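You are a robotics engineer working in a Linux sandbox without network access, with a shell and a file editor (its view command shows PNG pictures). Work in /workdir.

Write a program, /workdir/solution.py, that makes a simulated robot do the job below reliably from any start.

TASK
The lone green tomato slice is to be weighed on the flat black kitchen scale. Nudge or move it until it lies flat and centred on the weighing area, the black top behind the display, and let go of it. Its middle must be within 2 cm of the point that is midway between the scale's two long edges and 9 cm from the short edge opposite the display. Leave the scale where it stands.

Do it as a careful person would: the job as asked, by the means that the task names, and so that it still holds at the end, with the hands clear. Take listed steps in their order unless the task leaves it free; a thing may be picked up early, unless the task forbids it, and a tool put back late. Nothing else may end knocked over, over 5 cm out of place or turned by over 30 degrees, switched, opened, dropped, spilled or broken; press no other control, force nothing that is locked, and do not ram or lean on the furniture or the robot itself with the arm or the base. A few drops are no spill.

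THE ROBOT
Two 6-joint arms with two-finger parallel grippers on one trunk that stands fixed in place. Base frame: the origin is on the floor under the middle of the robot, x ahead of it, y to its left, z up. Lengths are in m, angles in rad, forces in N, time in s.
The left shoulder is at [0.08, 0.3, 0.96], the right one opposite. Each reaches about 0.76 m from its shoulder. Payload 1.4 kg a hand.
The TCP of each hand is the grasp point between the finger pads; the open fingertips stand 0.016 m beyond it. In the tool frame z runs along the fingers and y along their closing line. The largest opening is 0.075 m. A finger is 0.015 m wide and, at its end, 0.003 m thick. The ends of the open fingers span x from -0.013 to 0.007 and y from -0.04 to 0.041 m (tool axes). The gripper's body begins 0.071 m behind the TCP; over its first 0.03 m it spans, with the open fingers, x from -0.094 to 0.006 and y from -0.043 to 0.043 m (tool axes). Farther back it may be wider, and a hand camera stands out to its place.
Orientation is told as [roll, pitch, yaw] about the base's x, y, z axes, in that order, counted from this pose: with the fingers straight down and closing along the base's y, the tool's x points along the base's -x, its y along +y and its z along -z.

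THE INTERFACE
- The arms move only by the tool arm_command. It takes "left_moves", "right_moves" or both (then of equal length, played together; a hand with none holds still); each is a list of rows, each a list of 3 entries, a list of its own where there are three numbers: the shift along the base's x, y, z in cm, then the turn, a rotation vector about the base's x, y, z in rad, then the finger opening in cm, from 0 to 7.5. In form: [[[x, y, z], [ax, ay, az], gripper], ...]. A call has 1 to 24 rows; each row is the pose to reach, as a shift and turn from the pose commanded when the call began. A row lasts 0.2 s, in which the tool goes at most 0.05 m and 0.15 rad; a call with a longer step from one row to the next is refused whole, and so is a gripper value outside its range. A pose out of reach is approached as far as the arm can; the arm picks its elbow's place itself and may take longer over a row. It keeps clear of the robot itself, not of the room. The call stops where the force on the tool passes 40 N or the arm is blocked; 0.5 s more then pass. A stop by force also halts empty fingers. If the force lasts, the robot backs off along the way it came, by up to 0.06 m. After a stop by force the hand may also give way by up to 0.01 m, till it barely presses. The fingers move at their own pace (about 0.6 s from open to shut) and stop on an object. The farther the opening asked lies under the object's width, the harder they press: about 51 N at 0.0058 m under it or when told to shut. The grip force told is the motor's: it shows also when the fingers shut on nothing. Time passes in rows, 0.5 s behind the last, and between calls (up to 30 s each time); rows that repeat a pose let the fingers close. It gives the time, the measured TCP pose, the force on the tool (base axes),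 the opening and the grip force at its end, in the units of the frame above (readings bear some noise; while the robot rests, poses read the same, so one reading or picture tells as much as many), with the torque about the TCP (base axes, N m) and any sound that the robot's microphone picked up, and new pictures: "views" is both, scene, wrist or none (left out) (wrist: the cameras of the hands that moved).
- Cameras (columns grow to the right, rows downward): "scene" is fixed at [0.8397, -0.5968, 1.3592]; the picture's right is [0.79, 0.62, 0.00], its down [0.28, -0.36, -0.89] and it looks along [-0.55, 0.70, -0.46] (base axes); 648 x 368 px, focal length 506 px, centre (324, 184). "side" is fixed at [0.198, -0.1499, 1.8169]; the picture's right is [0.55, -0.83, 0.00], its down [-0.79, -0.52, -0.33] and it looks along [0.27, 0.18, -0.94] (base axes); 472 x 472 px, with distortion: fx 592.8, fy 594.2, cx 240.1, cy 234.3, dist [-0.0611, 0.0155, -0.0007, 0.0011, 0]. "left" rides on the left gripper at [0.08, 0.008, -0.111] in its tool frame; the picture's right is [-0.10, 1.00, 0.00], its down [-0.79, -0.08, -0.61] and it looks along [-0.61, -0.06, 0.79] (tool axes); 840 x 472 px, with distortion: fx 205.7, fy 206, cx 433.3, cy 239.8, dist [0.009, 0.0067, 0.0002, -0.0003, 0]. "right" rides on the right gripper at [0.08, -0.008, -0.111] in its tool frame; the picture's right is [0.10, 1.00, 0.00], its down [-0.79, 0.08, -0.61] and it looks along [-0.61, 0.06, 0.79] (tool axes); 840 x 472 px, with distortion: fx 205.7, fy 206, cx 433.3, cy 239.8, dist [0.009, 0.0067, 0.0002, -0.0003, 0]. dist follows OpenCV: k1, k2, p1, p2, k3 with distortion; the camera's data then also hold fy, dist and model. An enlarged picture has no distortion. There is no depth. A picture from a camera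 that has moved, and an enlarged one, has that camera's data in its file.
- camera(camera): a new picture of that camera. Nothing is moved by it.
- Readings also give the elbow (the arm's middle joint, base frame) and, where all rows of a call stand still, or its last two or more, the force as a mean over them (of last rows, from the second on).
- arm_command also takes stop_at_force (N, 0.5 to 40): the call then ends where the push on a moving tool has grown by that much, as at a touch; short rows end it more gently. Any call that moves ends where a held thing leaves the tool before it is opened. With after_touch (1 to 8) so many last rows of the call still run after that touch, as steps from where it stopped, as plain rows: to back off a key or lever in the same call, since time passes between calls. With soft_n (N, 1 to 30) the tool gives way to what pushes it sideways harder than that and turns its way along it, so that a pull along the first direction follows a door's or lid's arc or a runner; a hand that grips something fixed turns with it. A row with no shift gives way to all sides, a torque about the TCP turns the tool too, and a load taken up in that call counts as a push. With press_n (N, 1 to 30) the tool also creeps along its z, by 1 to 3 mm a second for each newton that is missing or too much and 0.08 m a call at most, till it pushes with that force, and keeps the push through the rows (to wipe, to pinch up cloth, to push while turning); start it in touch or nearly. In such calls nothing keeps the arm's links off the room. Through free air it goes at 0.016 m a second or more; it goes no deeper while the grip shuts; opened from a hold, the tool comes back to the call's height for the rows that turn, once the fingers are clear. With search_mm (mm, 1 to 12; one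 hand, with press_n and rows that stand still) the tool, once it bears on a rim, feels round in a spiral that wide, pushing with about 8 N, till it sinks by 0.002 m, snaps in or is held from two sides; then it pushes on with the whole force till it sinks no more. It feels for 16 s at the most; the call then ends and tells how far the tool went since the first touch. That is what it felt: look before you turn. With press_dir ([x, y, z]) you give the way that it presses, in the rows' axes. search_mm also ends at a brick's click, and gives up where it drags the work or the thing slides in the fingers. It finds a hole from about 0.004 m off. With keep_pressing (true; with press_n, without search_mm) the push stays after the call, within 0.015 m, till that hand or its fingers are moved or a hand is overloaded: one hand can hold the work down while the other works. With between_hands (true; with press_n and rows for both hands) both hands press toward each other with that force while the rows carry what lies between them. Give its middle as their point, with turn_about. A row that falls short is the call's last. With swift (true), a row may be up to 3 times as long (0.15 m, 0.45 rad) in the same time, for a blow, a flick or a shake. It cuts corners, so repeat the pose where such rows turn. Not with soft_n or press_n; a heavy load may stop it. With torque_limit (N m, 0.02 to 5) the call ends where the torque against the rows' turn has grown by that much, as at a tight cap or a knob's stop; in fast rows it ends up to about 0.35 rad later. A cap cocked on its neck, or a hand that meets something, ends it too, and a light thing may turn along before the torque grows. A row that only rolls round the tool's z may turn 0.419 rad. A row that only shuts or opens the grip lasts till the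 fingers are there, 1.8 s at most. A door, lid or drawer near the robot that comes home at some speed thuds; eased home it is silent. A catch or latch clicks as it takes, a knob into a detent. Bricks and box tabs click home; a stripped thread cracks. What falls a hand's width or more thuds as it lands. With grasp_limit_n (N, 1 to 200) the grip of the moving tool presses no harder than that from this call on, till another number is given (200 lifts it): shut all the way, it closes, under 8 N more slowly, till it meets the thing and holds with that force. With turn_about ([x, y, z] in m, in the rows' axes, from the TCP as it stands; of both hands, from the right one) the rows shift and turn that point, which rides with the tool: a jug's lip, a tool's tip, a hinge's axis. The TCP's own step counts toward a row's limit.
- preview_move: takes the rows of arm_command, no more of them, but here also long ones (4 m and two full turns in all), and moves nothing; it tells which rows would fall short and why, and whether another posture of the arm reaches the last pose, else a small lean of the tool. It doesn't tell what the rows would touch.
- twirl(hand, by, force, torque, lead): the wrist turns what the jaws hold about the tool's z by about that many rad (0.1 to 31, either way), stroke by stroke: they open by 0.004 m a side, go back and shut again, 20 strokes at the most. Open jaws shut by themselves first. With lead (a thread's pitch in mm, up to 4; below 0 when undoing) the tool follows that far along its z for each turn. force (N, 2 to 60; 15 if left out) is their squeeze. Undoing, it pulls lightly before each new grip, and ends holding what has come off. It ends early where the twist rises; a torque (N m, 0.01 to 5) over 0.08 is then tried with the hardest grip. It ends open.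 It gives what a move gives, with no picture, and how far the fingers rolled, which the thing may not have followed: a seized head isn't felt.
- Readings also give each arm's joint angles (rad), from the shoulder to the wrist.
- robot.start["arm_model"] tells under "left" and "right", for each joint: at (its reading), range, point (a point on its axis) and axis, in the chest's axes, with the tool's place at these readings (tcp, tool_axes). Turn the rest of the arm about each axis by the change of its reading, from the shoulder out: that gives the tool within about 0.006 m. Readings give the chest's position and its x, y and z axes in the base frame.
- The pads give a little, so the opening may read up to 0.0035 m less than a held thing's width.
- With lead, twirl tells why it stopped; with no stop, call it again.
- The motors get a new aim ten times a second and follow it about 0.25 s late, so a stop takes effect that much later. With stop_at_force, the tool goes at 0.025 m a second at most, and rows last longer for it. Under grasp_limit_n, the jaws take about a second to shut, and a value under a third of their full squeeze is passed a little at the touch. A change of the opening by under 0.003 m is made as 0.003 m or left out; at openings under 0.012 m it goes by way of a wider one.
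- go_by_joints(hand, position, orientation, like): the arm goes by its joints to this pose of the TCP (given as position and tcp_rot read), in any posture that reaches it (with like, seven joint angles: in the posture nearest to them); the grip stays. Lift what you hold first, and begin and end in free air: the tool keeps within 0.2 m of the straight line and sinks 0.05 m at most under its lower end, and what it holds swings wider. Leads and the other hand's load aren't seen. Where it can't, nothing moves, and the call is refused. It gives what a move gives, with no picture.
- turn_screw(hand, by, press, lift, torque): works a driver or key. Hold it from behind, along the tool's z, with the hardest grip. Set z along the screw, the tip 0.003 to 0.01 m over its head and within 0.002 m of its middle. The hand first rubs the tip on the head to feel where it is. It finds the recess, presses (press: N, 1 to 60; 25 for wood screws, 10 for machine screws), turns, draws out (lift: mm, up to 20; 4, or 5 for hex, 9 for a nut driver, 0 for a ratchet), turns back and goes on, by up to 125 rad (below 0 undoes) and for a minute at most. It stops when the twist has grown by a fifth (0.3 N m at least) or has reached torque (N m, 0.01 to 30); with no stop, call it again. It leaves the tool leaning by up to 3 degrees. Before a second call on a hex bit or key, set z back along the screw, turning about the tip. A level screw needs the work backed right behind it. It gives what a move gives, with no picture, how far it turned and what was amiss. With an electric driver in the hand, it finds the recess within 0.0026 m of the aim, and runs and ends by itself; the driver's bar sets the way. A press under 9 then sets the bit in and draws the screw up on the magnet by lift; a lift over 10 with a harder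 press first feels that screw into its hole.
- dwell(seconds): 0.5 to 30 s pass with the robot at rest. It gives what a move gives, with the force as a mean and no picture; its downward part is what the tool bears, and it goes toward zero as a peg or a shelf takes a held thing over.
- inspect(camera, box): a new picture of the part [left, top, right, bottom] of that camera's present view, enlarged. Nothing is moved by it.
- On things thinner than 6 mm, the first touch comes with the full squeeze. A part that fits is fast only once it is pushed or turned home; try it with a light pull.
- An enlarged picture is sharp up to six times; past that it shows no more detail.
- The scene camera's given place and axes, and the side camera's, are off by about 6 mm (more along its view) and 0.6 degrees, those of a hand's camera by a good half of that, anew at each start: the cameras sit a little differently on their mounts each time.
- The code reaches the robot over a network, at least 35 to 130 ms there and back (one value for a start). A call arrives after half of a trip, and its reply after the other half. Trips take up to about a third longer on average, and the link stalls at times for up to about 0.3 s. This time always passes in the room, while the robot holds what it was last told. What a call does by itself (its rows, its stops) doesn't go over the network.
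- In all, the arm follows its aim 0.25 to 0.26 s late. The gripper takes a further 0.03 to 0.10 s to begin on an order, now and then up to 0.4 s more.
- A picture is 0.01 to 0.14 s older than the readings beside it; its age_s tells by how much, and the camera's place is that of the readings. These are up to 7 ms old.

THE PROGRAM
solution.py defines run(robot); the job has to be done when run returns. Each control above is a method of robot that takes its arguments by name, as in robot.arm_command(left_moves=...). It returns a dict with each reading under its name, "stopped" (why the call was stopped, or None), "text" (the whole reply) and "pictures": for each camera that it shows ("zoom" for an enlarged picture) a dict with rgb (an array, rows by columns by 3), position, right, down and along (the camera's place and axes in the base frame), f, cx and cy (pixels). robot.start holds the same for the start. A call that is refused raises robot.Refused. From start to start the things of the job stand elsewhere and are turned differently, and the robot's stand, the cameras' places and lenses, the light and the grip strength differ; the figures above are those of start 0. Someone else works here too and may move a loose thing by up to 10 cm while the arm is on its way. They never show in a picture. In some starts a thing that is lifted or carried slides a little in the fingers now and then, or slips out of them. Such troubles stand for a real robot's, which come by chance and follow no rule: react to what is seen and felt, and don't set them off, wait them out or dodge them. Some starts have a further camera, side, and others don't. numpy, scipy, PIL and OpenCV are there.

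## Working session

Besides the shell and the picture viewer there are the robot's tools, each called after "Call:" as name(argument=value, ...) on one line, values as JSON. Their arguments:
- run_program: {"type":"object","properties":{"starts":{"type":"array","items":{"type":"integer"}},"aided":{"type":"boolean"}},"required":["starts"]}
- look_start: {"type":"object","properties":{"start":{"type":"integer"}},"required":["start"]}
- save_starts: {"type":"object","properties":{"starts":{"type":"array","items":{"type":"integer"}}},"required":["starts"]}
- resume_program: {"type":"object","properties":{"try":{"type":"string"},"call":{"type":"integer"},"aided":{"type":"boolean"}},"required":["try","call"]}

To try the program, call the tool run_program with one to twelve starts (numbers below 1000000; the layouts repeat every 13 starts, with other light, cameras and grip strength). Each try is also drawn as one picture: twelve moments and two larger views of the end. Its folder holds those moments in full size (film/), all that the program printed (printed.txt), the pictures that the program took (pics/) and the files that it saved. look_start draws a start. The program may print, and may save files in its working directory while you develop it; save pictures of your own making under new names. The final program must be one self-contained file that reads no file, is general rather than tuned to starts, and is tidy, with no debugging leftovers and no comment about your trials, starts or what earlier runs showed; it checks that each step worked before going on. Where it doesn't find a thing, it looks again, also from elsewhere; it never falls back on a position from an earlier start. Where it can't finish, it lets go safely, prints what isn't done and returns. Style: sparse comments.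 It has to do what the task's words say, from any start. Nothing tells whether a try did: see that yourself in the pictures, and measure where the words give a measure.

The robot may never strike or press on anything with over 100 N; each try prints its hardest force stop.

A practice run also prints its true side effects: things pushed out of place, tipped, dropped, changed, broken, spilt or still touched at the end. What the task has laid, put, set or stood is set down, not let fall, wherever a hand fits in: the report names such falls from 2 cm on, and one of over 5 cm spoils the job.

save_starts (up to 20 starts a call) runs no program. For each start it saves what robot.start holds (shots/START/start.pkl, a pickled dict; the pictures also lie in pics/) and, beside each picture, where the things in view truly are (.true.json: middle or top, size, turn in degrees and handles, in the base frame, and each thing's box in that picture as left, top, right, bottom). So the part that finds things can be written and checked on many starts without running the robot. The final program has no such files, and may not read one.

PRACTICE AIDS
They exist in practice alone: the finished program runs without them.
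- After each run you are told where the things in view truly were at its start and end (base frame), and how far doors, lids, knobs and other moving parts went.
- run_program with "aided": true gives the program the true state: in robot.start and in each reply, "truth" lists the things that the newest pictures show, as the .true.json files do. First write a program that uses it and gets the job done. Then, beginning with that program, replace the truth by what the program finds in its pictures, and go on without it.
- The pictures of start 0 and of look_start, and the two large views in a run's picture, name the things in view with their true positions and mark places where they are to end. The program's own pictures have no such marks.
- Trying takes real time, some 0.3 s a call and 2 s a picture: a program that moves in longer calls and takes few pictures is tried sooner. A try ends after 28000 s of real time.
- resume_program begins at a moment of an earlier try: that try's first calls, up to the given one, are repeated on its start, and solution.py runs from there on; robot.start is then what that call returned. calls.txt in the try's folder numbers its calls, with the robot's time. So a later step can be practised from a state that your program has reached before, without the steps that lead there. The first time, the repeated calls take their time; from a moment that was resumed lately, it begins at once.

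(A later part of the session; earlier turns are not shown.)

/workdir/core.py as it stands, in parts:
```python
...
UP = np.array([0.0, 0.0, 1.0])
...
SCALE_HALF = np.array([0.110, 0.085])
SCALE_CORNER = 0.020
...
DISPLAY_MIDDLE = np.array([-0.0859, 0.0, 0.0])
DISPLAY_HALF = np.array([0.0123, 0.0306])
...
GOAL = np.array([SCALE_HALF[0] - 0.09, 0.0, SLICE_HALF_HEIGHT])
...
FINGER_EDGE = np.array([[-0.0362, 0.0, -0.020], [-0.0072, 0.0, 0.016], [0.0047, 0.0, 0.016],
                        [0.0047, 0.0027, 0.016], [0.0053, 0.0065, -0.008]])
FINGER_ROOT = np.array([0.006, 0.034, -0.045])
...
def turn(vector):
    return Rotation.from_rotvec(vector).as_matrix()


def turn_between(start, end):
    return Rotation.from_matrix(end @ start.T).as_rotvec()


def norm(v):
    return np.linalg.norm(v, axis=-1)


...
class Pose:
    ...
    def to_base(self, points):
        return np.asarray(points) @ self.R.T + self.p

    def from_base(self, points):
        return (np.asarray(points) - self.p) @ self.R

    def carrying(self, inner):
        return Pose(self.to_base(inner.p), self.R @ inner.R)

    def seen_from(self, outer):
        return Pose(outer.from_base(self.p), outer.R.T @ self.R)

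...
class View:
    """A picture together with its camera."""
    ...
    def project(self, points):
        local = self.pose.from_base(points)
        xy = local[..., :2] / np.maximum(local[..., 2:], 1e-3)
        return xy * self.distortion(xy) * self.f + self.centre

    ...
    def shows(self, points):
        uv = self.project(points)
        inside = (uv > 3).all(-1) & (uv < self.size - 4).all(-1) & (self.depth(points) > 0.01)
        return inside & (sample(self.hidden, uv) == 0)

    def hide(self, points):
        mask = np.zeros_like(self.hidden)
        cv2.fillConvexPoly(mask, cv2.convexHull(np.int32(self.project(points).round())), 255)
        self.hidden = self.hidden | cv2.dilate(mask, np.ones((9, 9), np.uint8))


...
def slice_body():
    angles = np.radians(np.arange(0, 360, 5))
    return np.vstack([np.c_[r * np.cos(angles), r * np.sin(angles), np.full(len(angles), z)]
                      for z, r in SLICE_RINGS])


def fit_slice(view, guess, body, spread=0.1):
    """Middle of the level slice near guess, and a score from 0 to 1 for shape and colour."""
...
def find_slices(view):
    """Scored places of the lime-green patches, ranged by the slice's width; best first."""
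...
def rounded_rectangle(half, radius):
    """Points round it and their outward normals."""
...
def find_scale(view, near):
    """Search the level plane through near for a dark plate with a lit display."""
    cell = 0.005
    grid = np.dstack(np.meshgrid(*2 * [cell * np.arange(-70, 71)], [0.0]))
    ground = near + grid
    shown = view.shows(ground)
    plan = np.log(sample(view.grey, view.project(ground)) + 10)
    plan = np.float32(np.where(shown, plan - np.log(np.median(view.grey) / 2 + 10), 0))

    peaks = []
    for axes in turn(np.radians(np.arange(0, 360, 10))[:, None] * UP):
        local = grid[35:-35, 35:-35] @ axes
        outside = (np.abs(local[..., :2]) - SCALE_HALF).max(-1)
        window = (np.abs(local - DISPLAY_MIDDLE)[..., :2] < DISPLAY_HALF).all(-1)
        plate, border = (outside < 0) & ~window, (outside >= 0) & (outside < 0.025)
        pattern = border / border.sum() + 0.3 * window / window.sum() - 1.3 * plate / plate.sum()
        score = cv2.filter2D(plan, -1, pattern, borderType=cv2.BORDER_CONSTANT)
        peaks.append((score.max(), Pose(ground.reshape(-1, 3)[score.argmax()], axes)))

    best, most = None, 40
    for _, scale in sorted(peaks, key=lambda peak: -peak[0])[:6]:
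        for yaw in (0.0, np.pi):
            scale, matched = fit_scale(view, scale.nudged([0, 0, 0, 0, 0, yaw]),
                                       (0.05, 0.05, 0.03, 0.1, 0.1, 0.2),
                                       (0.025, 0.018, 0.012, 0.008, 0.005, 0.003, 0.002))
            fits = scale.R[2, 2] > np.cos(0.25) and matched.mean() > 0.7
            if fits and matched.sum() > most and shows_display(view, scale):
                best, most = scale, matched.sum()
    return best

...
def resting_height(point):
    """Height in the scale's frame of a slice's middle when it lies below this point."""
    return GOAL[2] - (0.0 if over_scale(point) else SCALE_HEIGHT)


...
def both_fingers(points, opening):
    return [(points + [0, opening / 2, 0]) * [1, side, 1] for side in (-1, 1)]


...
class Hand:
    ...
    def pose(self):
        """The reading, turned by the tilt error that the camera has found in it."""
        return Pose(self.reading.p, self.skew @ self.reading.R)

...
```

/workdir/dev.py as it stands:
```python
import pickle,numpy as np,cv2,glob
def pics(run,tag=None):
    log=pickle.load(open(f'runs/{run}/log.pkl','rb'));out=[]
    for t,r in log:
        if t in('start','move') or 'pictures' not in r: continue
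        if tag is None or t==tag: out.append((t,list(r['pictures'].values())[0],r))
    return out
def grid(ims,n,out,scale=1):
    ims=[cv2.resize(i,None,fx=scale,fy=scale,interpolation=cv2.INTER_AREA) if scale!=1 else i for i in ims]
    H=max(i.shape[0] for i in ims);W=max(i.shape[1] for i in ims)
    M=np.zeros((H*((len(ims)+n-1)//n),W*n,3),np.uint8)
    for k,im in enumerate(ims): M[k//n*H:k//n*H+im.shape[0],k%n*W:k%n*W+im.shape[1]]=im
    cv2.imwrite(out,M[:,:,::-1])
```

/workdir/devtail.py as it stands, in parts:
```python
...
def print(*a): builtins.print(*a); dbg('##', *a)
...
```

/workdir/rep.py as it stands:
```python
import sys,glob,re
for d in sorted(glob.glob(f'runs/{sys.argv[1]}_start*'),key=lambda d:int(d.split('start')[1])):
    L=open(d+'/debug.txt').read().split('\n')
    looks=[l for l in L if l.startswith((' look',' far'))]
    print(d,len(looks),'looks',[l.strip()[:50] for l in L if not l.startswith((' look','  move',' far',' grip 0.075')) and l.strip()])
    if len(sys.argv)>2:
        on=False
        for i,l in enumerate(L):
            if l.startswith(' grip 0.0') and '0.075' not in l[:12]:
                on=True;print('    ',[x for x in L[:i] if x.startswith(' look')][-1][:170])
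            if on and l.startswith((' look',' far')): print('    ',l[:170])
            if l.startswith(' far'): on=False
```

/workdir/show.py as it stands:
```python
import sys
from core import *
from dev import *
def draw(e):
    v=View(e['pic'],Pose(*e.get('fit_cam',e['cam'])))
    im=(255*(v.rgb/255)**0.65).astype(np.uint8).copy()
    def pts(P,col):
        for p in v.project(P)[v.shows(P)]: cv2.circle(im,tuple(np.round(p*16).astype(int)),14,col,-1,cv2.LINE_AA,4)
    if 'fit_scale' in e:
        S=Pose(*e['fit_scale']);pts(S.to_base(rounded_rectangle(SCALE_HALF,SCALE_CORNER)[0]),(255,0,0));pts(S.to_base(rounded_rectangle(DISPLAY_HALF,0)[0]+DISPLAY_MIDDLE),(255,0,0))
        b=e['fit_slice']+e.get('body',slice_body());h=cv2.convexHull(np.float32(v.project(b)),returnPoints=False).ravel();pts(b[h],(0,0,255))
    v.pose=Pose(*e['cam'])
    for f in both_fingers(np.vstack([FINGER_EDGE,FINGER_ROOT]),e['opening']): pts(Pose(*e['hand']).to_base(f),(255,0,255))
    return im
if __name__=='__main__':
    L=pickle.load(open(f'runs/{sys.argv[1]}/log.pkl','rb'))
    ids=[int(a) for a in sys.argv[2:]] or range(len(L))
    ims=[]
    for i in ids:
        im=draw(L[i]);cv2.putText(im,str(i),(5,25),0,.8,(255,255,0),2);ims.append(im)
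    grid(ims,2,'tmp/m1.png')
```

```bash
cd /workdir && python rep.py 019 v | sed 's/roll//; s/pitch//; s/  */ /g'
```

```text
runs/019_start0 8 looks ['STOP stopped in row 2 (right hand): the held thing', 'grip 0.062 0.0619 1.2', '## Done: the slice lies 0.4 cm from the middle of ']
 look5 g-s [-1.6 -0.1 2.6] 0.2 35.4 sl [30.6 31.8 5.5] TRUE [29.7 29.7 5. ] g-T [-1.3 2.2 3.1] tilt 0 [0.91] 71/71
 look6 g-s [-0.2 0.1 2.9] 0.1 35.9 sl [30.8 31.6 4.6] TRUE [27.6 30.4 6. ] g-T [2.6 2. 1.5] tilt 0 [0.83] 71/71
 look7 g-s [-0.2 -0. 2.8] 0.3 34.6 sl [19.1 2.4 4.7] TRUE [15.6 1.4 6. ] g-T [3. 2. 1.5] tilt 0 [0.78] 88/88
 far8 g-s [-185.4 0.3 146.7] 0.3 34.8 sl [16.6 2.2 5.5] TRUE [15.6 1.4 5. ] g-T [-184.7 1.4 147.2] tilt 0 [0.89, 0.89] 75/100
runs/019_start1 8 looks ['FARFAIL nothing', 'FARFAIL nothing', 'grip 0.062 0.0624 1.3', '## Done: the slice lies 0.2 cm from the middle of ']
 look6 g-s [-5.1 -1.1 0.2] -0.0 31.8 sl [-53.6 -46.3 5.7] TRUE [-55.9 -44.5 7. ] g-T [-2.3 -1.8 -1.1] tilt 3 [0.95] 57/57
 look7 g-s [-3. -0.6 -0. ] -0.1 32.4 sl [-53.3 -47.1 6.5] TRUE [-54.4 -46. 7. ] g-T [-1.5 -1.2 -0.5] tilt 2 [0.96] 60/60
 look8 g-s [-2.9 -0.5 0.2] -1.5 31.4 sl [15.9 -8.7 6.6] TRUE [13.4 -7.8 8. ] g-T [-0.3 -0.6 -1.2] tilt 4 [0.67] 82/82
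 look9 g-s [-3. -0.5 -0. ] -0.5 32.2 sl [20.2 -0.1 6.8] TRUE [17.7 0.7 8. ] g-T [-0.4 -0.5 -1.2] tilt 3 [0.92] 84/84
 far10 g-s [-183.6 4.5 151.5] 0.1 35.5 sl [18.4 -0.6 5.5] TRUE [17.7 0.7 5. ] g-T [-182.5 3.5 152. ] tilt 0 [0.03, 1.0] 71/130
runs/019_start3 8 looks ['STOP stopped in row 1 (right hand): the held thing', 'grip 0.062 0.0622 0.5', '## Done: the slice lies 0.2 cm from the middle of ']
 look5 g-s [-3.1 -0.8 2.8] 0.1 30.4 sl [ 6. -41.3 5.5] TRUE [ 5.7 -41. 5. ] g-T [-2.8 -1. 3.3] tilt 0 [0.95] 89/89
 look6 g-s [-2.3 -0.4 1. ] -0.2 30.4 sl [ 6.6 -40.9 6.1] TRUE [ 7.1 -41. 6. ] g-T [-2.8 -0.5 1.1] tilt 0 [0.96] 84/84
 look7 g-s [-2.3 -0.5 1.1] -0.1 29.6 sl [20.7 -0.8 5.7] TRUE [20.5 -0.7 6. ] g-T [-2. -0.5 0.8] tilt 0 [0.97] 92/92
 far8 g-s [-187.5 7.2 148. ] 0.0 34.9 sl [21.2 -1.6 5.5] TRUE [20.5 -0.7 5. ] g-T [-186.5 6.5 148.5] tilt 0 [0.0, 0.89] 104/104
runs/019_start4 9 looks ['grip 0.062 0.0624 1.1', '## Done: the slice lies 0.2 cm from the middle of ']
 look5 g-s [-5.1 0. 1.8] -0.1 30.1 sl [ 52.7 -46.3 4.7] TRUE [ 52.3 -45.3 5. ] g-T [-4.3 -0.7 1.5] tilt 0 [0.91] 35/35
 look6 g-s [-5.1 -0.3 1.5] 0.1 30.1 sl [ 53.4 -45.3 4.8] TRUE [ 52.3 -45.3 6. ] g-T [-4.2 0.1 0.3] tilt 0 [0.84] 37/37
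 look7 g-s [-5.1 0.1 1.4] -0.8 30.2 sl [18.2 -6. 4.9] TRUE [16.3 -6.4 6. ] g-T [-3.5 1.2 0.3] tilt 1 [0.86] 73/73
 look8 g-s [-5.1 -0.1 1.4] -0.2 29.9 sl [20.1 1.5 6.3] TRUE [18.4 1.4 7. ] g-T [-3.6 0.7 0.7] tilt 0 [0.83] 79/79
 far9 g-s [-180.2 -5.1 152.9] 0.7 35.1 sl [18.1 1. 5.5] TRUE [18.4 1.4 5. ] g-T [-180.2 -5.6 153.4] tilt 0 [0.84, 0.83] 71/130
runs/019_start5 8 looks ['STOP stopped in row 2 (left hand): the held thing ', 'grip 0.062 0.0605 1.2', '## Done: the slice lies 0.3 cm from the middle of ']
 look5 g-s [-4.2 0.1 0.3] 0.1 37.9 sl [ 57.5 -27.1 5.3] TRUE [ 55.2 -26.9 5. ] g-T [-3.3 2.2 0.7] tilt 0 [0.91] 34/34
 look6 g-s [-4.3 0.4 0. ] 0.1 37.8 sl [ 57.3 -27.4 5.4] TRUE [ 56.6 -26.9 6. ] g-T [-3.6 1. -0.6] tilt 0 [0.88] 38/38
 look7 g-s [-4.6 0.2 -0.9] 0.1 37.9 sl [22.6 1.1 6.7] TRUE [21.9 -2.1 6. ] g-T [-7.5 1.7 -0.1] tilt 0 [0.91] 80/80
 far8 g-s [-190.3 7.4 151.4] 0.2 35.7 sl [22.3 -2.3 5.5] TRUE [21.9 -2.1 5. ] g-T [-190.1 7.7 151.9] tilt 0 [0.92, 0.83] 40/104
runs/019_start6 7 looks ['STOP stopped in row 3 (left hand): the held thing ', 'grip 0.062 0.062 0.7', '## Done: the slice lies 0.4 cm from the middle of ']
 look4 g-s [-3.1 0.9 0.7] 0.3 29.8 sl [58.2 53.8 5.5] TRUE [55.2 50.9 5. ] g-T [-5.2 4.5 1.1] tilt 0 [0.87] 51/53
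 look5 g-s [-2.5 -0.6 -0.3] 0.0 29.9 sl [59.2 54.2 5.4] TRUE [56.6 50.9 6. ] g-T [-5.2 2.7 -0.9] tilt 0 [0.97] 50/51
 look6 g-s [-2.3 -0.5 0.1] 0.3 30.1 sl [24.1 0.1 5.8] TRUE [21.9 -2.1 5. ] g-T [-4.2 2. 0.9] tilt 0 [0.99] 91/91
 far7 g-s [-190.9 -5.2 149.5] 0.1 35.2 sl [23.4 -1.2 5.5] TRUE [21.9 -2.1 5. ] g-T [-191.6 -3.6 150. ] tilt 0 [0.91, 0.91] 77/139
runs/019_start7 8 looks ['STOP stopped in row 1 (right hand): the held thing', 'grip 0.062 0.0624 1.3', '## Done: the slice lies 0.3 cm from the middle of ']
 look5 g-s [-3.8 1.1 0.7] -0.1 44.8 sl [ 8.5 39.3 5.1] TRUE [ 8.5 39.6 5. ] g-T [-3.7 0.9 0.8] tilt 0 [0.92] 51/51
 look6 g-s [-3.8 0.4 0.4] -0.3 44.7 sl [ 9. 39.2 4.9] TRUE [ 8.5 39.6 6. ] g-T [-3.3 0.3 -0.7] tilt 0 [0.89] 51/51
 look7 g-s [-3.9 0.5 0.4] 0.1 45.0 sl [17.7 2.9 5.8] TRUE [17.7 2.1 6. ] g-T [-4.2 1.2 0.3] tilt 0 [0.88] 88/92
 far8 g-s [-183.6 2.7 157.5] 0.1 36.0 sl [18.5 2.2 5.5] TRUE [17.7 2.1 5. ] g-T [-182.9 3.2 158. ] tilt 0 [0.0, 0.88] 45/102
runs/019_start8 10 looks ['grip 0.062 0.0624 2.7', '## Done: the slice lies 0.2 cm from the middle of ']
 look6 g-s [-0.8 -0.6 1.1] -0.1 39.5 sl [ 0.8 -46.3 5.7] TRUE [ -0.7 -46. 5. ] g-T [ 0.6 -0.1 1.8] tilt 0 [1.0] 74/74
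 look7 g-s [-1. 0.4 0.6] 0.0 39.7 sl [ 0.3 -47.4 5.8] TRUE [ -1.4 -46.7 6. ] g-T [0.8 0.5 0.4] tilt 0 [0.99] 75/75
 look8 g-s [-1. 0.5 0.6] -0.4 38.6 sl [14.5 -3.1 5.8] TRUE [12. -3.5 6. ] g-T [1.1 1.9 0.4] tilt 1 [0.95] 94/94
 look9 g-s [-1. 0.5 0.6] -0.0 38.6 sl [18.7 -0.3 5.7] TRUE [16.3 -0.7 6. ] g-T [1. 1.8 0.3] tilt 0 [0.96] 82/82
 far10 g-s [-184.9 -5.1 147.4] 0.3 34.9 sl [17.9 -0.8 5.5] TRUE [16.3 -0.7 5. ] g-T [-183.3 -4.6 147.9] tilt 0 [0.17, 1.0] 71/104
runs/019_start9 8 looks ['STOP stopped in row 1 (right hand): the held thing', 'grip 0.062 0.0609 1.7', '## Done: the slice lies 0.4 cm from the middle of ']
 look5 g-s [-1.6 -1.1 0.9] -0.1 44.4 sl [45.9 -5.2 5.6] TRUE [43.8 -7.1 5. ] g-T [-0.4 1.4 1.6] tilt 0 [0.92] 55/55
 look6 g-s [-1.6 -0.8 0.6] -0.1 44.4 sl [45.7 -5.3 5.9] TRUE [44.5 -6.4 6. ] g-T [-0.9 0.6 0.5] tilt 0 [0.92] 59/59
 look7 g-s [-1.6 -0.9 0.5] 0.0 44.7 sl [23. 3.2 5.7] TRUE [21.9 2.1 6. ] g-T [-1. 0.5 0.2] tilt 0 [0.92] 81/81
 far8 g-s [-187.7 2.9 156.9] 0.4 35.6 sl [22.8 2.3 5.5] TRUE [21.9 2.1 5. ] g-T [-187. 3.4 157.4] tilt 0 [0.0, 0.86] 104/104
runs/019_start10 8 looks ['STOP stopped in row 3 (left hand): the held thing ', 'grip 0.062 0.0612 0.2', '## Done: the slice lies 0.3 cm from the middle of ']
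 look5 g-s [-2.4 -0.1 0.3] 0.1 30.1 sl [54.7 22. 5.6] TRUE [54.4 20.5 5. ] g-T [-3.7 0.7 0.8] tilt 0 [0.86] 44/44
 look6 g-s [-1.7 0.4 -0.2] -0.0 30.3 sl [53.4 21.7 5.9] TRUE [52.3 19.8 6. ] g-T [-3.1 2. -0.3] tilt 0 [0.89] 47/47
 look7 g-s [-1.9 0.5 -0.6] -0.2 29.5 sl [22.1 0.6 6.7] TRUE [21.2 -2.8 5. ] g-T [-5. 2.2 1.1] tilt 0 [0.95] 83/83
 far8 g-s [-192.4 1.3 150.5] -0.4 35.2 sl [22. -2. 5.5] TRUE [21.2 -2.8 5. ] g-T [-193.1 2.3 151. ] tilt 0 [0.08, 0.91] 76/124
runs/019_start11 8 looks ['grip 0.062 0.0622 1.3', 'STOP stopped in row 3 (right hand): the held thing', '## Done: the slice lies 0.4 cm from the middle of ']
 look4 g-s [-4.1 -0.9 1.5] -0.1 29.8 sl [-32.8 5.1 5. ] TRUE [-32.5 5.7 5. ] g-T [-4.2 -1.5 1.5] tilt 0 [0.88] 77/77
 look5 g-s [-3.1 0.5 0.9] -0.3 30.4 sl [-33.4 2.5 5.5] TRUE [-32.5 2.8 6. ] g-T [-3.8 -0.1 0.4] tilt 0 [0.89] 83/83
 look6 g-s [-3.1 0.5 0.9] -0.5 30.0 sl [-32.5 2.3 5.6] TRUE [-31.8 2.1 6. ] g-T [-3.8 0.5 0.5] tilt 0 [0.91] 83/83
 look7 g-s [-2.9 0.4 1.4] -0.4 29.5 sl [17.9 -2.2 5.1] TRUE [17. -2.8 6. ] g-T [-2.2 1.3 0.5] tilt 0 [0.88] 84/84
 far8 g-s [-192.5 9.6 149.3] 0.2 34.7 sl [17.7 -3.1 5.5] TRUE [17. -2.8 5. ] g-T [-191.7 9.7 149.8] tilt 0 [0.96, 0.92] 104/104
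runs/019_start12 7 looks ['STOP stopped in row 3 (left hand): the held thing ', 'grip 0.062 0.062 1.0', '## Done: the slice lies 0.4 cm from the middle of ']
 look4 g-s [-3.1 -1.2 0.6] 0.1 37.2 sl [-17.4 52.7 5.3] TRUE [-18.4 50.9 5. ] g-T [-4.6 0.2 0.9] tilt 0 [0.92] 77/77
 look5 g-s [-2.2 -0.2 0.3] 0.0 37.4 sl [-16.7 53.5 5.6] TRUE [-18.4 50.9 6. ] g-T [-4.3 2. -0.1] tilt 0 [0.86] 86/86
 look6 g-s [-1.8 0.1 1.3] -0.0 36.8 sl [17.9 -1.7 4.2] TRUE [14.8 0.7 6. ] g-T [ 1.3 2.5 -0.5] tilt 0 [0.83] 78/78
 far7 g-s [-182. 7.6 147.7] 0.1 35.1 sl [16.2 1.1 5.5] TRUE [14.8 0.7 5. ] g-T [-181.9 9. 148.2] tilt 0 [0.89, 0.89] 98/139
```

View /workdir/runs/019_start1/film.png

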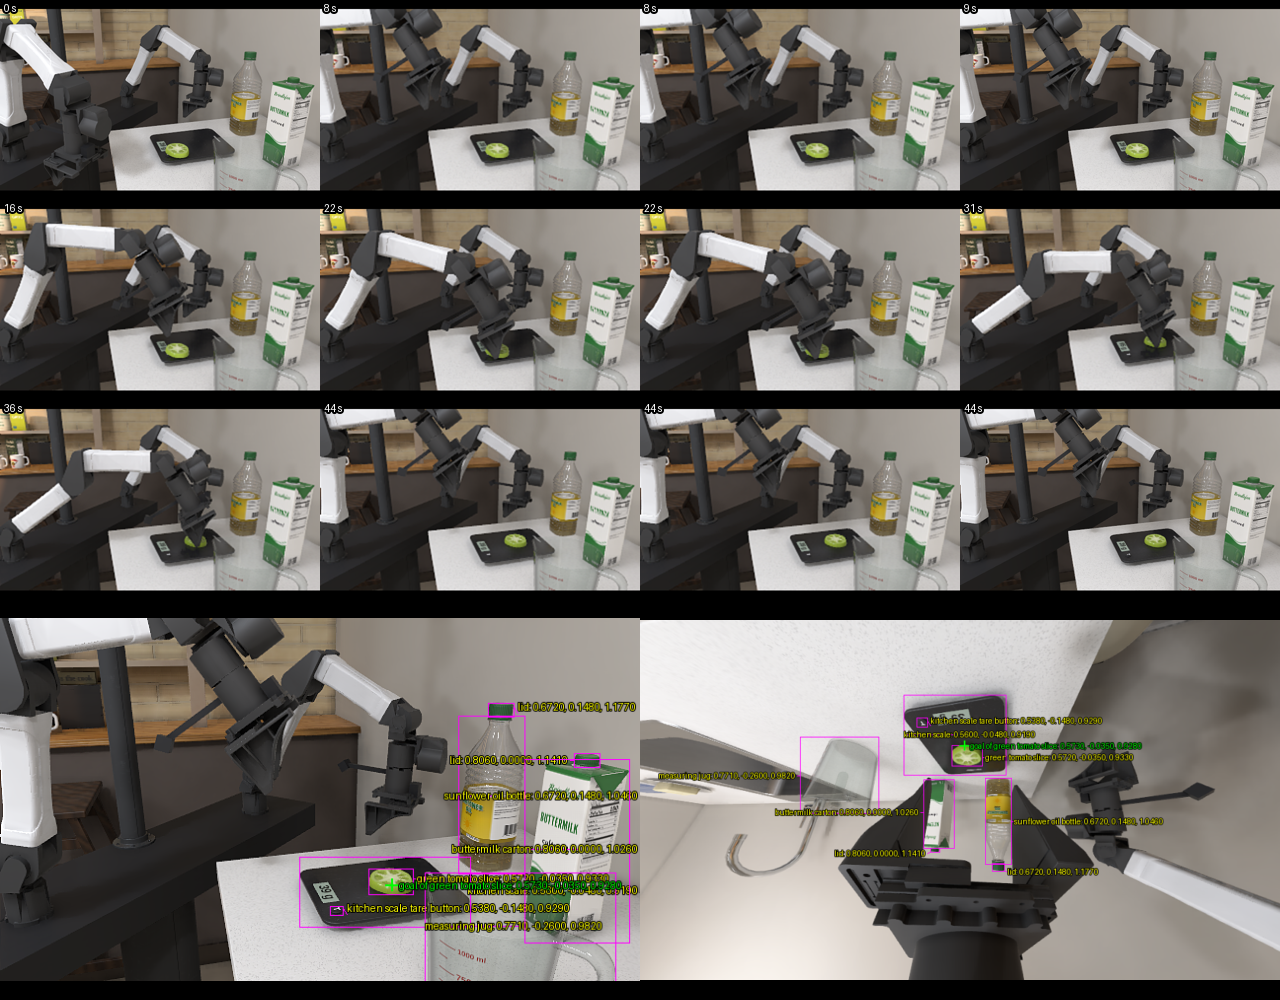

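```bash
cd /workdir && cat > t23.py <<'E'
import core,sys
from core import *
from dev import *
np.set_printoptions(linewidth=200,suppress=True,precision=1)
def truth(T):
    T={t['name']:t for t in T};sc=T['kitchen scale'];S=Pose(np.array(sc['centre'])+[0,0,0.009],turn(np.radians(sc['yaw']+90)*UP));return S,np.array(T['green tomato slice']['centre'])
f0=core.fit_scale
def f(view,guess,spread,reaches,with_rim=True):
    r=f0(view,guess,spread,reaches,with_rim);print('  ',with_rim,S.from_base(guess.p)*1e3,np.degrees(turn_between(S.R,guess.R)),'->',S.from_base(r[0].p)*1e3,np.degrees(turn_between(S.R,r[0].R)),r[1].sum(),len(r[1]));return r
core.fit_scale=f
L=pickle.load(open(f'runs/{sys.argv[1]}/log.pkl','rb'))
for k in sys.argv[2:]:
    e=L[int(k)];S,sl=truth(e['truth']);v=View(e['pic'],Pose(*e['cam']))
    F=find_slices(v);print(k,[(p*1e3,round(s,2)) for p,s in F[:3]])
    p=F[0][0];v.hide(p+1.1*slice_body())
    for fi in both_fingers(np.vstack([FINGER_EDGE,FINGER_ROOT]),e['opening']): v.hide(Pose(*e['hand']).to_base(fi))
    print(find_scale(v,p-0.0055*UP))
E
python t23.py 019_start1 1 2; python show.py 019_start1 1 2 3 8
```

```text
1 [(array([ 559.5, -108.5,  951.7]), np.float64(1.0)), (array([1426.5,  200. ,  307.3]), np.float64(0.14))]
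   True [-43.1   7.   18.2] [ 0.  0. -5.] -> [-2.8  1.9  8.2] [ 8.6 -8.5 -0.3] 67 111
   True [-2.8  1.9  8.2] [-13.3 -13.4 178.7] -> [16.5  1.5 16.9] [   3.8    3.3 -179.9] 82 104
   False [16.5  1.5 16.9] [   3.8    3.3 -179.9] -> [16.5  1.5 16.9] [   3.8    3.3 -179.9] 4 24
   True [-39.6   3.5  18.2] [0. 0. 5.] -> [-47.4  18.2  35.8] [ 4.7 -3.7  2.3] 47 79
   True [-47.4  18.2  35.8] [   5.8    7.2 -177.5] -> [17.3  1.5 17. ] [ -3.6  -3.1 179.9] 82 103
   False [17.3  1.5 17. ] [ -3.6  -3.1 179.9] -> [17.3  1.5 17. ] [ -3.6  -3.1 179.9] 5 24
   True [ 48.8 -14.2  18.2] [ 0.  0. 95.] -> [ 49.8 -10.6  17.9] [-0.2 -1.5 89. ] 32 89
   True [ 49.8 -10.6  17.9] [  1.5  -0.2 -91. ] -> [178.5 -20.5 -32.8] [  3.3   0.3 -89.8] 76 98
   False [178.5 -20.5 -32.8] [  3.3   0.3 -89.8] -> [178.5 -20.5 -32.8] [  3.3   0.3 -89.8] 0 22
   True [ 52.3 -10.7  18.2] [ 0.  0. 85.] -> [ 79.7 -22.8   4.9] [ 0.3 -2.8 90. ] 57 112
   True [ 79.7 -22.8   4.9] [  2.8   0.3 -89.9] -> [178.7 -20.5 -32.9] [  3.3   0.3 -89.8] 76 98
   False [178.7 -20.5 -32.9] [  3.3   0.3 -89.8] -> [178.7 -20.5 -32.9] [  3.3   0.3 -89.8] 0 22
   True [-29.   21.2  18.2] [  0.   0. -85.] -> [76.3 14.4  5.5] [  3.4   0.1 -89.8] 53 106
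   True [76.3 14.4  5.5] [ 0.1 -3.4 90.2] -> [178.6 -20.5 -32.9] [ 0.3 -3.3 90.1] 76 108
   False [178.6 -20.5 -32.9] [ 0.3 -3.3 90.1] -> [178.6 -20.5 -32.9] [ 0.3 -3.3 90.1] 0 32
   True [-25.5  24.7  18.2] [ -0.  -0. -95.] -> [ 2.4 43.7 36.3] [  0.9  -1.  -91.6] 40 106
   True [ 2.4 43.7 36.3] [-1.  -0.9 88.4] -> [-120.7   83.8   93.9] [ 6.6 -0.2 87.5] 20 62
None
2 [(array([ 562. , -107.6,  950.1]), np.float64(1.0))]
   True [-40.7   6.   16.6] [ 0.  0. -5.] -> [-1.2  1.7  6.6] [10.  -7.6  0. ] 70 103
   True [-1.2  1.7  6.6] [  11.9   15.7 -178.9] -> [23.2  1.1 18.8] [  0.3  -2.7 179.7] 69 89
   False [23.2  1.1 18.8] [  0.3  -2.7 179.7] -> [23.2  1.1 18.8] [  0.3  -2.7 179.7] 2 21
   True [ 51.2 -15.2  16.6] [ 0.  0. 95.] -> [ 74.4 -31.1   0.8] [ -2.8  -1.3 100.7] 23 91
   True [ 74.4 -31.1   0.8] [  1.2  -2.7 -79.3] -> [80.5 13.4  4.7] [  2.7   1.3 -89.9] 49 73
   True [-40.7   6.   16.6] [0. 0. 5.] -> [-50.9  19.9  37.5] [ 5.1 -2.9  2. ] 43 74
   True [-50.9  19.9  37.5] [   4.5    7.9 -177.8] -> [28.6  1.  20.6] [  2.6  -1.  179.7] 74 89
   False [28.6  1.  20.6] [  2.6  -1.  179.7] -> [28.6  1.  20.6] [  2.6  -1.  179.7] 7 21
   True [-23.1  23.6  16.6] [ -0.  -0. -95.] -> [179.9 -18.1 -45.8] [  2.6  -8.4 -89.9] 67 104
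   True [179.9 -18.1 -45.8] [-8.4 -2.6 89.8] -> [181.8 -20.9 -33.4] [ 1.3 -2.4 89.9] 65 96
   True [-37.2 -18.8  16.6] [ 0.  0. 85.] -> [-12.3 -25.1  40. ] [ 2.2 -1.5 89.8] 39 106
   True [-12.3 -25.1  40. ] [  1.5   2.2 -90.2] -> [-12.4 -25.1  39.9] [  1.5   2.6 -90.1] 39 93
   True [-26.6  20.1  16.6] [  0.   0. -85.] -> [38.4 24.1 17.8] [  4.9   2.1 -88. ] 40 96
   True [38.4 24.1 17.8] [ 2.1 -5.  91.9] -> [139.6 -61.9 -42.7] [ 19.3 -23.7 113.5] 43 70
None
```

View /workdir/tmp/m1.png

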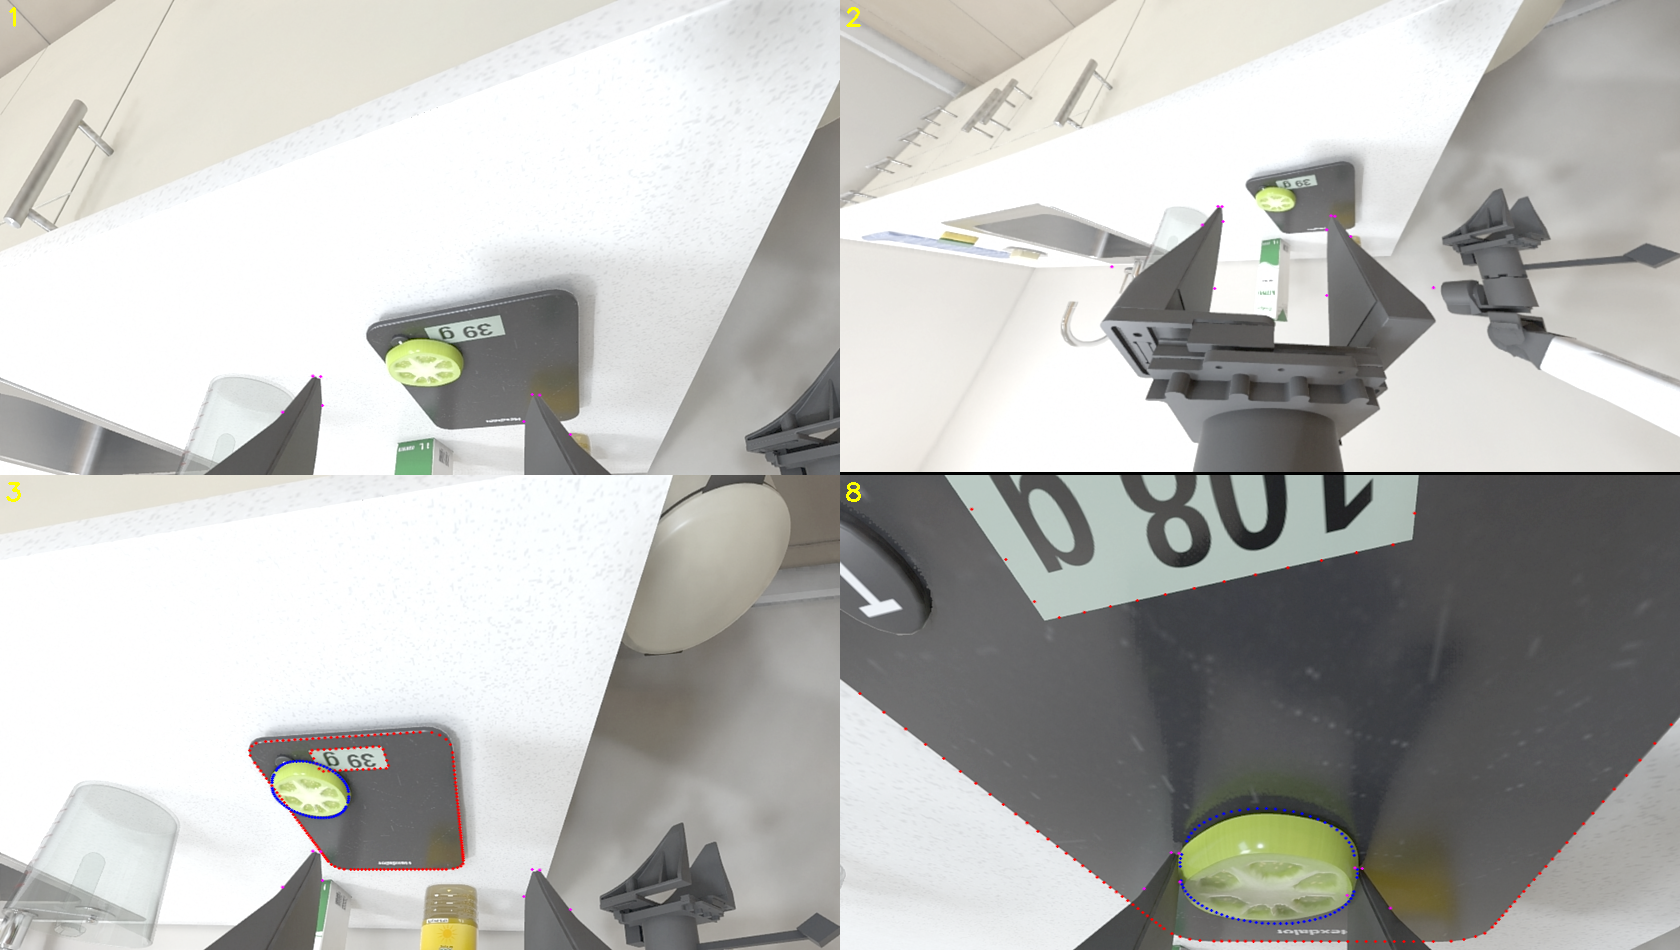

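```bash
cd /workdir && cat > mkfar.py <<'E'
import pickle,glob,numpy as np
from dev import *
out=[]
for i in [0,1,3,4,5,6,7,9,10,11,12]:
    s=pickle.load(open(f'runs/007_start{i}/log.pkl','rb'))[0][1]
    for tag in('far','far_zoom'): out.append((f'007 {i} {tag}',pics(f'007_start{i}',tag)[0][1],None,s['truth'],None))
for d in sorted(glob.glob('runs/0*_start*')):
    if int(d[5:8])<12 or int(d[5:8]) in(13,14,15): continue
    try:L=pickle.load(open(d+'/log.pkl','rb'))
    except Exception: continue
    n=0
    for k,e in enumerate(L):
        if e['box']!=[345, 178, 520, 277] and e['hand'][0][2]>1.03 and n<3 and e['truth']:
            n+=1;out.append((f'{d[5:]}:{k}',e['pic'],e['cam'],e['truth'],(e['hand'],e['opening'])))
pickle.dump(out,open('tmp/far.pkl','wb'));print(len(out))
E
python mkfar.py
cat > t24.py <<'E'
import core,sys,time
from core import *
from dev import *
from multiprocessing import Pool
np.set_printoptions(linewidth=200,suppress=True,precision=1)
def truth(T):
    T={t['name']:t for t in T};sc=T['kitchen scale'];S=Pose(np.array(sc['centre'])+[0,0,0.009],turn(np.radians(sc['yaw']+90)*UP));return S,np.array(T['green tomato slice']['centre'])
def prep(c):
    name,pic,cam,T,hand=c
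    v=View(pic,cam and Pose(*cam));p,score=find_slices(v)[0]
    if hand:
        for f in both_fingers(np.vstack([FINGER_EDGE,FINGER_ROOT]),hand[1]): v.hide(Pose(*hand[0]).to_base(f))
    v.hide(p+1.1*slice_body());return v,p
G=[]
f0=core.fit_scale
def f(view,guess,spread,reaches,with_rim=True):
    r=f0(view,guess,spread,reaches,with_rim);G.append((guess,r[0],with_rim));return r
core.fit_scale=f
def one(c):
    G.clear();v,p=prep(c);t0=time.time()
    P=find_scale(v,p-0.0055*UP);dt=time.time()-t0
    if P is None: return c[0],None,None,None,dt
    first=P.from_base(G[0][0].p)[:2]*1e3;hits=sum(norm(r.p-P.p)<0.003 and r.R[:,0]@P.R[:,0]>0.99 for g,r,w in G if w)
    S,sl=truth(c[3])
    C=Pose(v.pose.p,turn(np.cross(P.R[:,2],UP))@v.pose.R);P=C.carrying(P.seen_from(v.pose));p=C.to_base(v.pose.from_base(p));v.pose=C;v.hidden[:]=0
    p,score=fit_slice(v,p,slice_body());eye,seen=P.from_base([C.p,p]);sight=(seen-eye)/(seen-eye)[2];h=resting_height(seen+(GOAL[2]-seen[2])*sight)
    return c[0],(seen+(h-seen[2])*sight-S.from_base(sl))[:2]*1e3,first,hits,dt,(seen[2]-h)*1e3,score
if __name__=='__main__':
    C=pickle.load(open('tmp/far.pkl','rb'))
    with Pool(2) as P: R=P.map(one,C)
    ok=[r for r in R if r[1] is not None]
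    print('n',len(R),'fail',[r[0] for r in R if r[1] is None]);print('bad',[(r[0],r[1]) for r in ok if norm(r[1])>4.5])
    print('err rms',np.sqrt(np.mean([norm(r[1])**2 for r in ok])),'first guess off',np.percentile([norm(r[2]) for r in ok],[50,90,100]),'hits',np.bincount([r[3] for r in ok]),'t',np.mean([r[4] for r in R]))
    print('dz',np.percentile([r[5] for r in ok],[0,5,50,95,100]),'score',np.percentile([r[6]*100 for r in ok],[0,5,50]))
E
python t24.py
python - <<'E'
s=open('core.py').read()
i=s.index("    peaks = []\n");j=s.index("    best, most = None, 40")
s=s[:i]+'''    peaks = []
    for axes in turn(np.radians(np.arange(0, 180, 10))[:, None] * UP):
        outside = (np.abs(grid[35:-35, 35:-35] @ axes)[..., :2] - SCALE_HALF).max(-1)
        plate, border = outside < 0, (outside >= 0) & (outside < 0.025)
        pattern = border / border.sum() - plate / plate.sum()
        score = cv2.filter2D(plan, -1, pattern, borderType=cv2.BORDER_CONSTANT)
        peaks.append((score.max(), Pose(ground.reshape(-1, 3)[score.argmax()], axes)))

'''+s[j:]
s=s.replace("for yaw in (0.0, np.pi):","for yaw in (0.0, np.pi, np.pi):").replace("-peak[0])[:6]","-peak[0])[:4]")
open('core.py','w').write(s)
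E
python t24.py
```

```text
97
n 97 fail ['012_start1:1', '019_start1:1', '019_start1:2']
bad [('007 5 far', array([ 4.3, -2.9]))]
err rms 1.789922107694135 first guess off [  6.3  16.2 272.3] hits [ 0  3 21 34 36] t 0.2231043786117711
dz [-2.2 -1.2  1.2  3.8  6.9] score [76.3 81.6 88.2]
n 97 fail []
bad [('007 5 far', array([ 4.3, -2.9])), ('012_start7:1', array([-0.4, -4.6])), ('012_start7:13', array([-0.5, -4.8])), ('016_start7:1', array([-0.5, -4.6])), ('019_start1:2', array([ 4.3, -2.7])), ('019_start7:1', array([-0.5, -4.6]))]
err rms 2.1348069660554887 first guess off [ 8.8 18.3 33.7] hits [ 0  5  2  1 13  1 16 12 47] t 0.18839049093502083
dz [-2.2 -1.2  0.8  3.5  6.9] score [76.3 81.6 88.2]
```

```bash
cd /workdir && cat > t25.py <<'E'
from t24 import *
f1=core.fit_scale
def f2(view,guess,spread,reaches,with_rim=True):
    r=f1(view,guess,spread,reaches,with_rim)
    if V: print('  ',with_rim,r[0].p*1e3,np.degrees(turn_between(np.eye(3),r[0].R)),r[1].sum(),len(r[1]))
    return r
core.fit_scale=f2;V=True
def draw(c):
    v,p=prep(c);print(c[0])
    S=find_scale(v,p-0.0055*UP);v.hidden[:]=0
    K=3
    im=cv2.resize((255*(v.rgb/255)**0.65).astype(np.uint8),None,fx=K,fy=K,interpolation=cv2.INTER_CUBIC)
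    def pts(P,col):
        for q in (v.project(P)[v.shows(P)]+.5)*K-.5: cv2.circle(im,tuple(np.round(q*16).astype(int)),16,col,-1,cv2.LINE_AA,4)
    if S: pts(S.to_base(rounded_rectangle(SCALE_HALF,SCALE_CORNER)[0]),(255,0,0));pts(S.to_base(rounded_rectangle(DISPLAY_HALF,0)[0]+DISPLAY_MIDDLE),(255,0,0))
    c_=(v.project(S.p if S else p)*K).astype(int);x=int(np.clip(c_[0]-480,0,im.shape[1]-960));y=int(np.clip(c_[1]-360,0,im.shape[0]-620))
    im=im[y:y+620,x:x+960].copy();cv2.putText(im,c[0],(5,25),0,.8,(255,255,0),2);return im
C={c[0]:c for c in pickle.load(open('tmp/far.pkl','rb'))}
grid([draw(C[n]) for n in sys.argv[1:]],2,'tmp/m1.png')
E
python t25.py 019_start7:1
```

```text
019_start7:1
   True [ 639.4 -121.3  909.4] [-2.7  2.7 44.6] 105 105
   False [ 639.4 -121.3  909.4] [-2.7  2.7 44.6] 32 32
   True [ 645.5 -118.3  906.6] [  -3.8   -4.  -136. ] 80 99
   True [ 639.4 -121.2  909.4] [-2.7  2.7 44.6] 104 104
   True [ 639.4 -121.2  909.4] [-2.7  2.7 44.6] 104 104
   True [ 645.5 -118.3  906.7] [  -3.8   -4.1 -136. ] 80 99
   True [ 639.4 -121.2  909.4] [-2.7  2.7 44.6] 104 104
   True [ 639.3 -121.3  909.4] [-2.7  2.7 44.6] 104 104
   True [ 644.8 -118.9  906.9] [  -3.6   -3.9 -135.8] 80 99
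   True [ 639.4 -121.2  909.4] [-2.7  2.7 44.6] 104 104
   True [ 628.3 -120.3  915.5] [-3.9  3.4 43.6] 123 140
   False [ 628.3 -120.3  915.5] [-3.9  3.4 43.6] 22 32
   True [ 639.5 -121.1  909.3] [  -3.3   -3.4 -135.4] 80 99
   True [ 639.4 -121.2  909.4] [-2.7  2.7 44.6] 104 104
```

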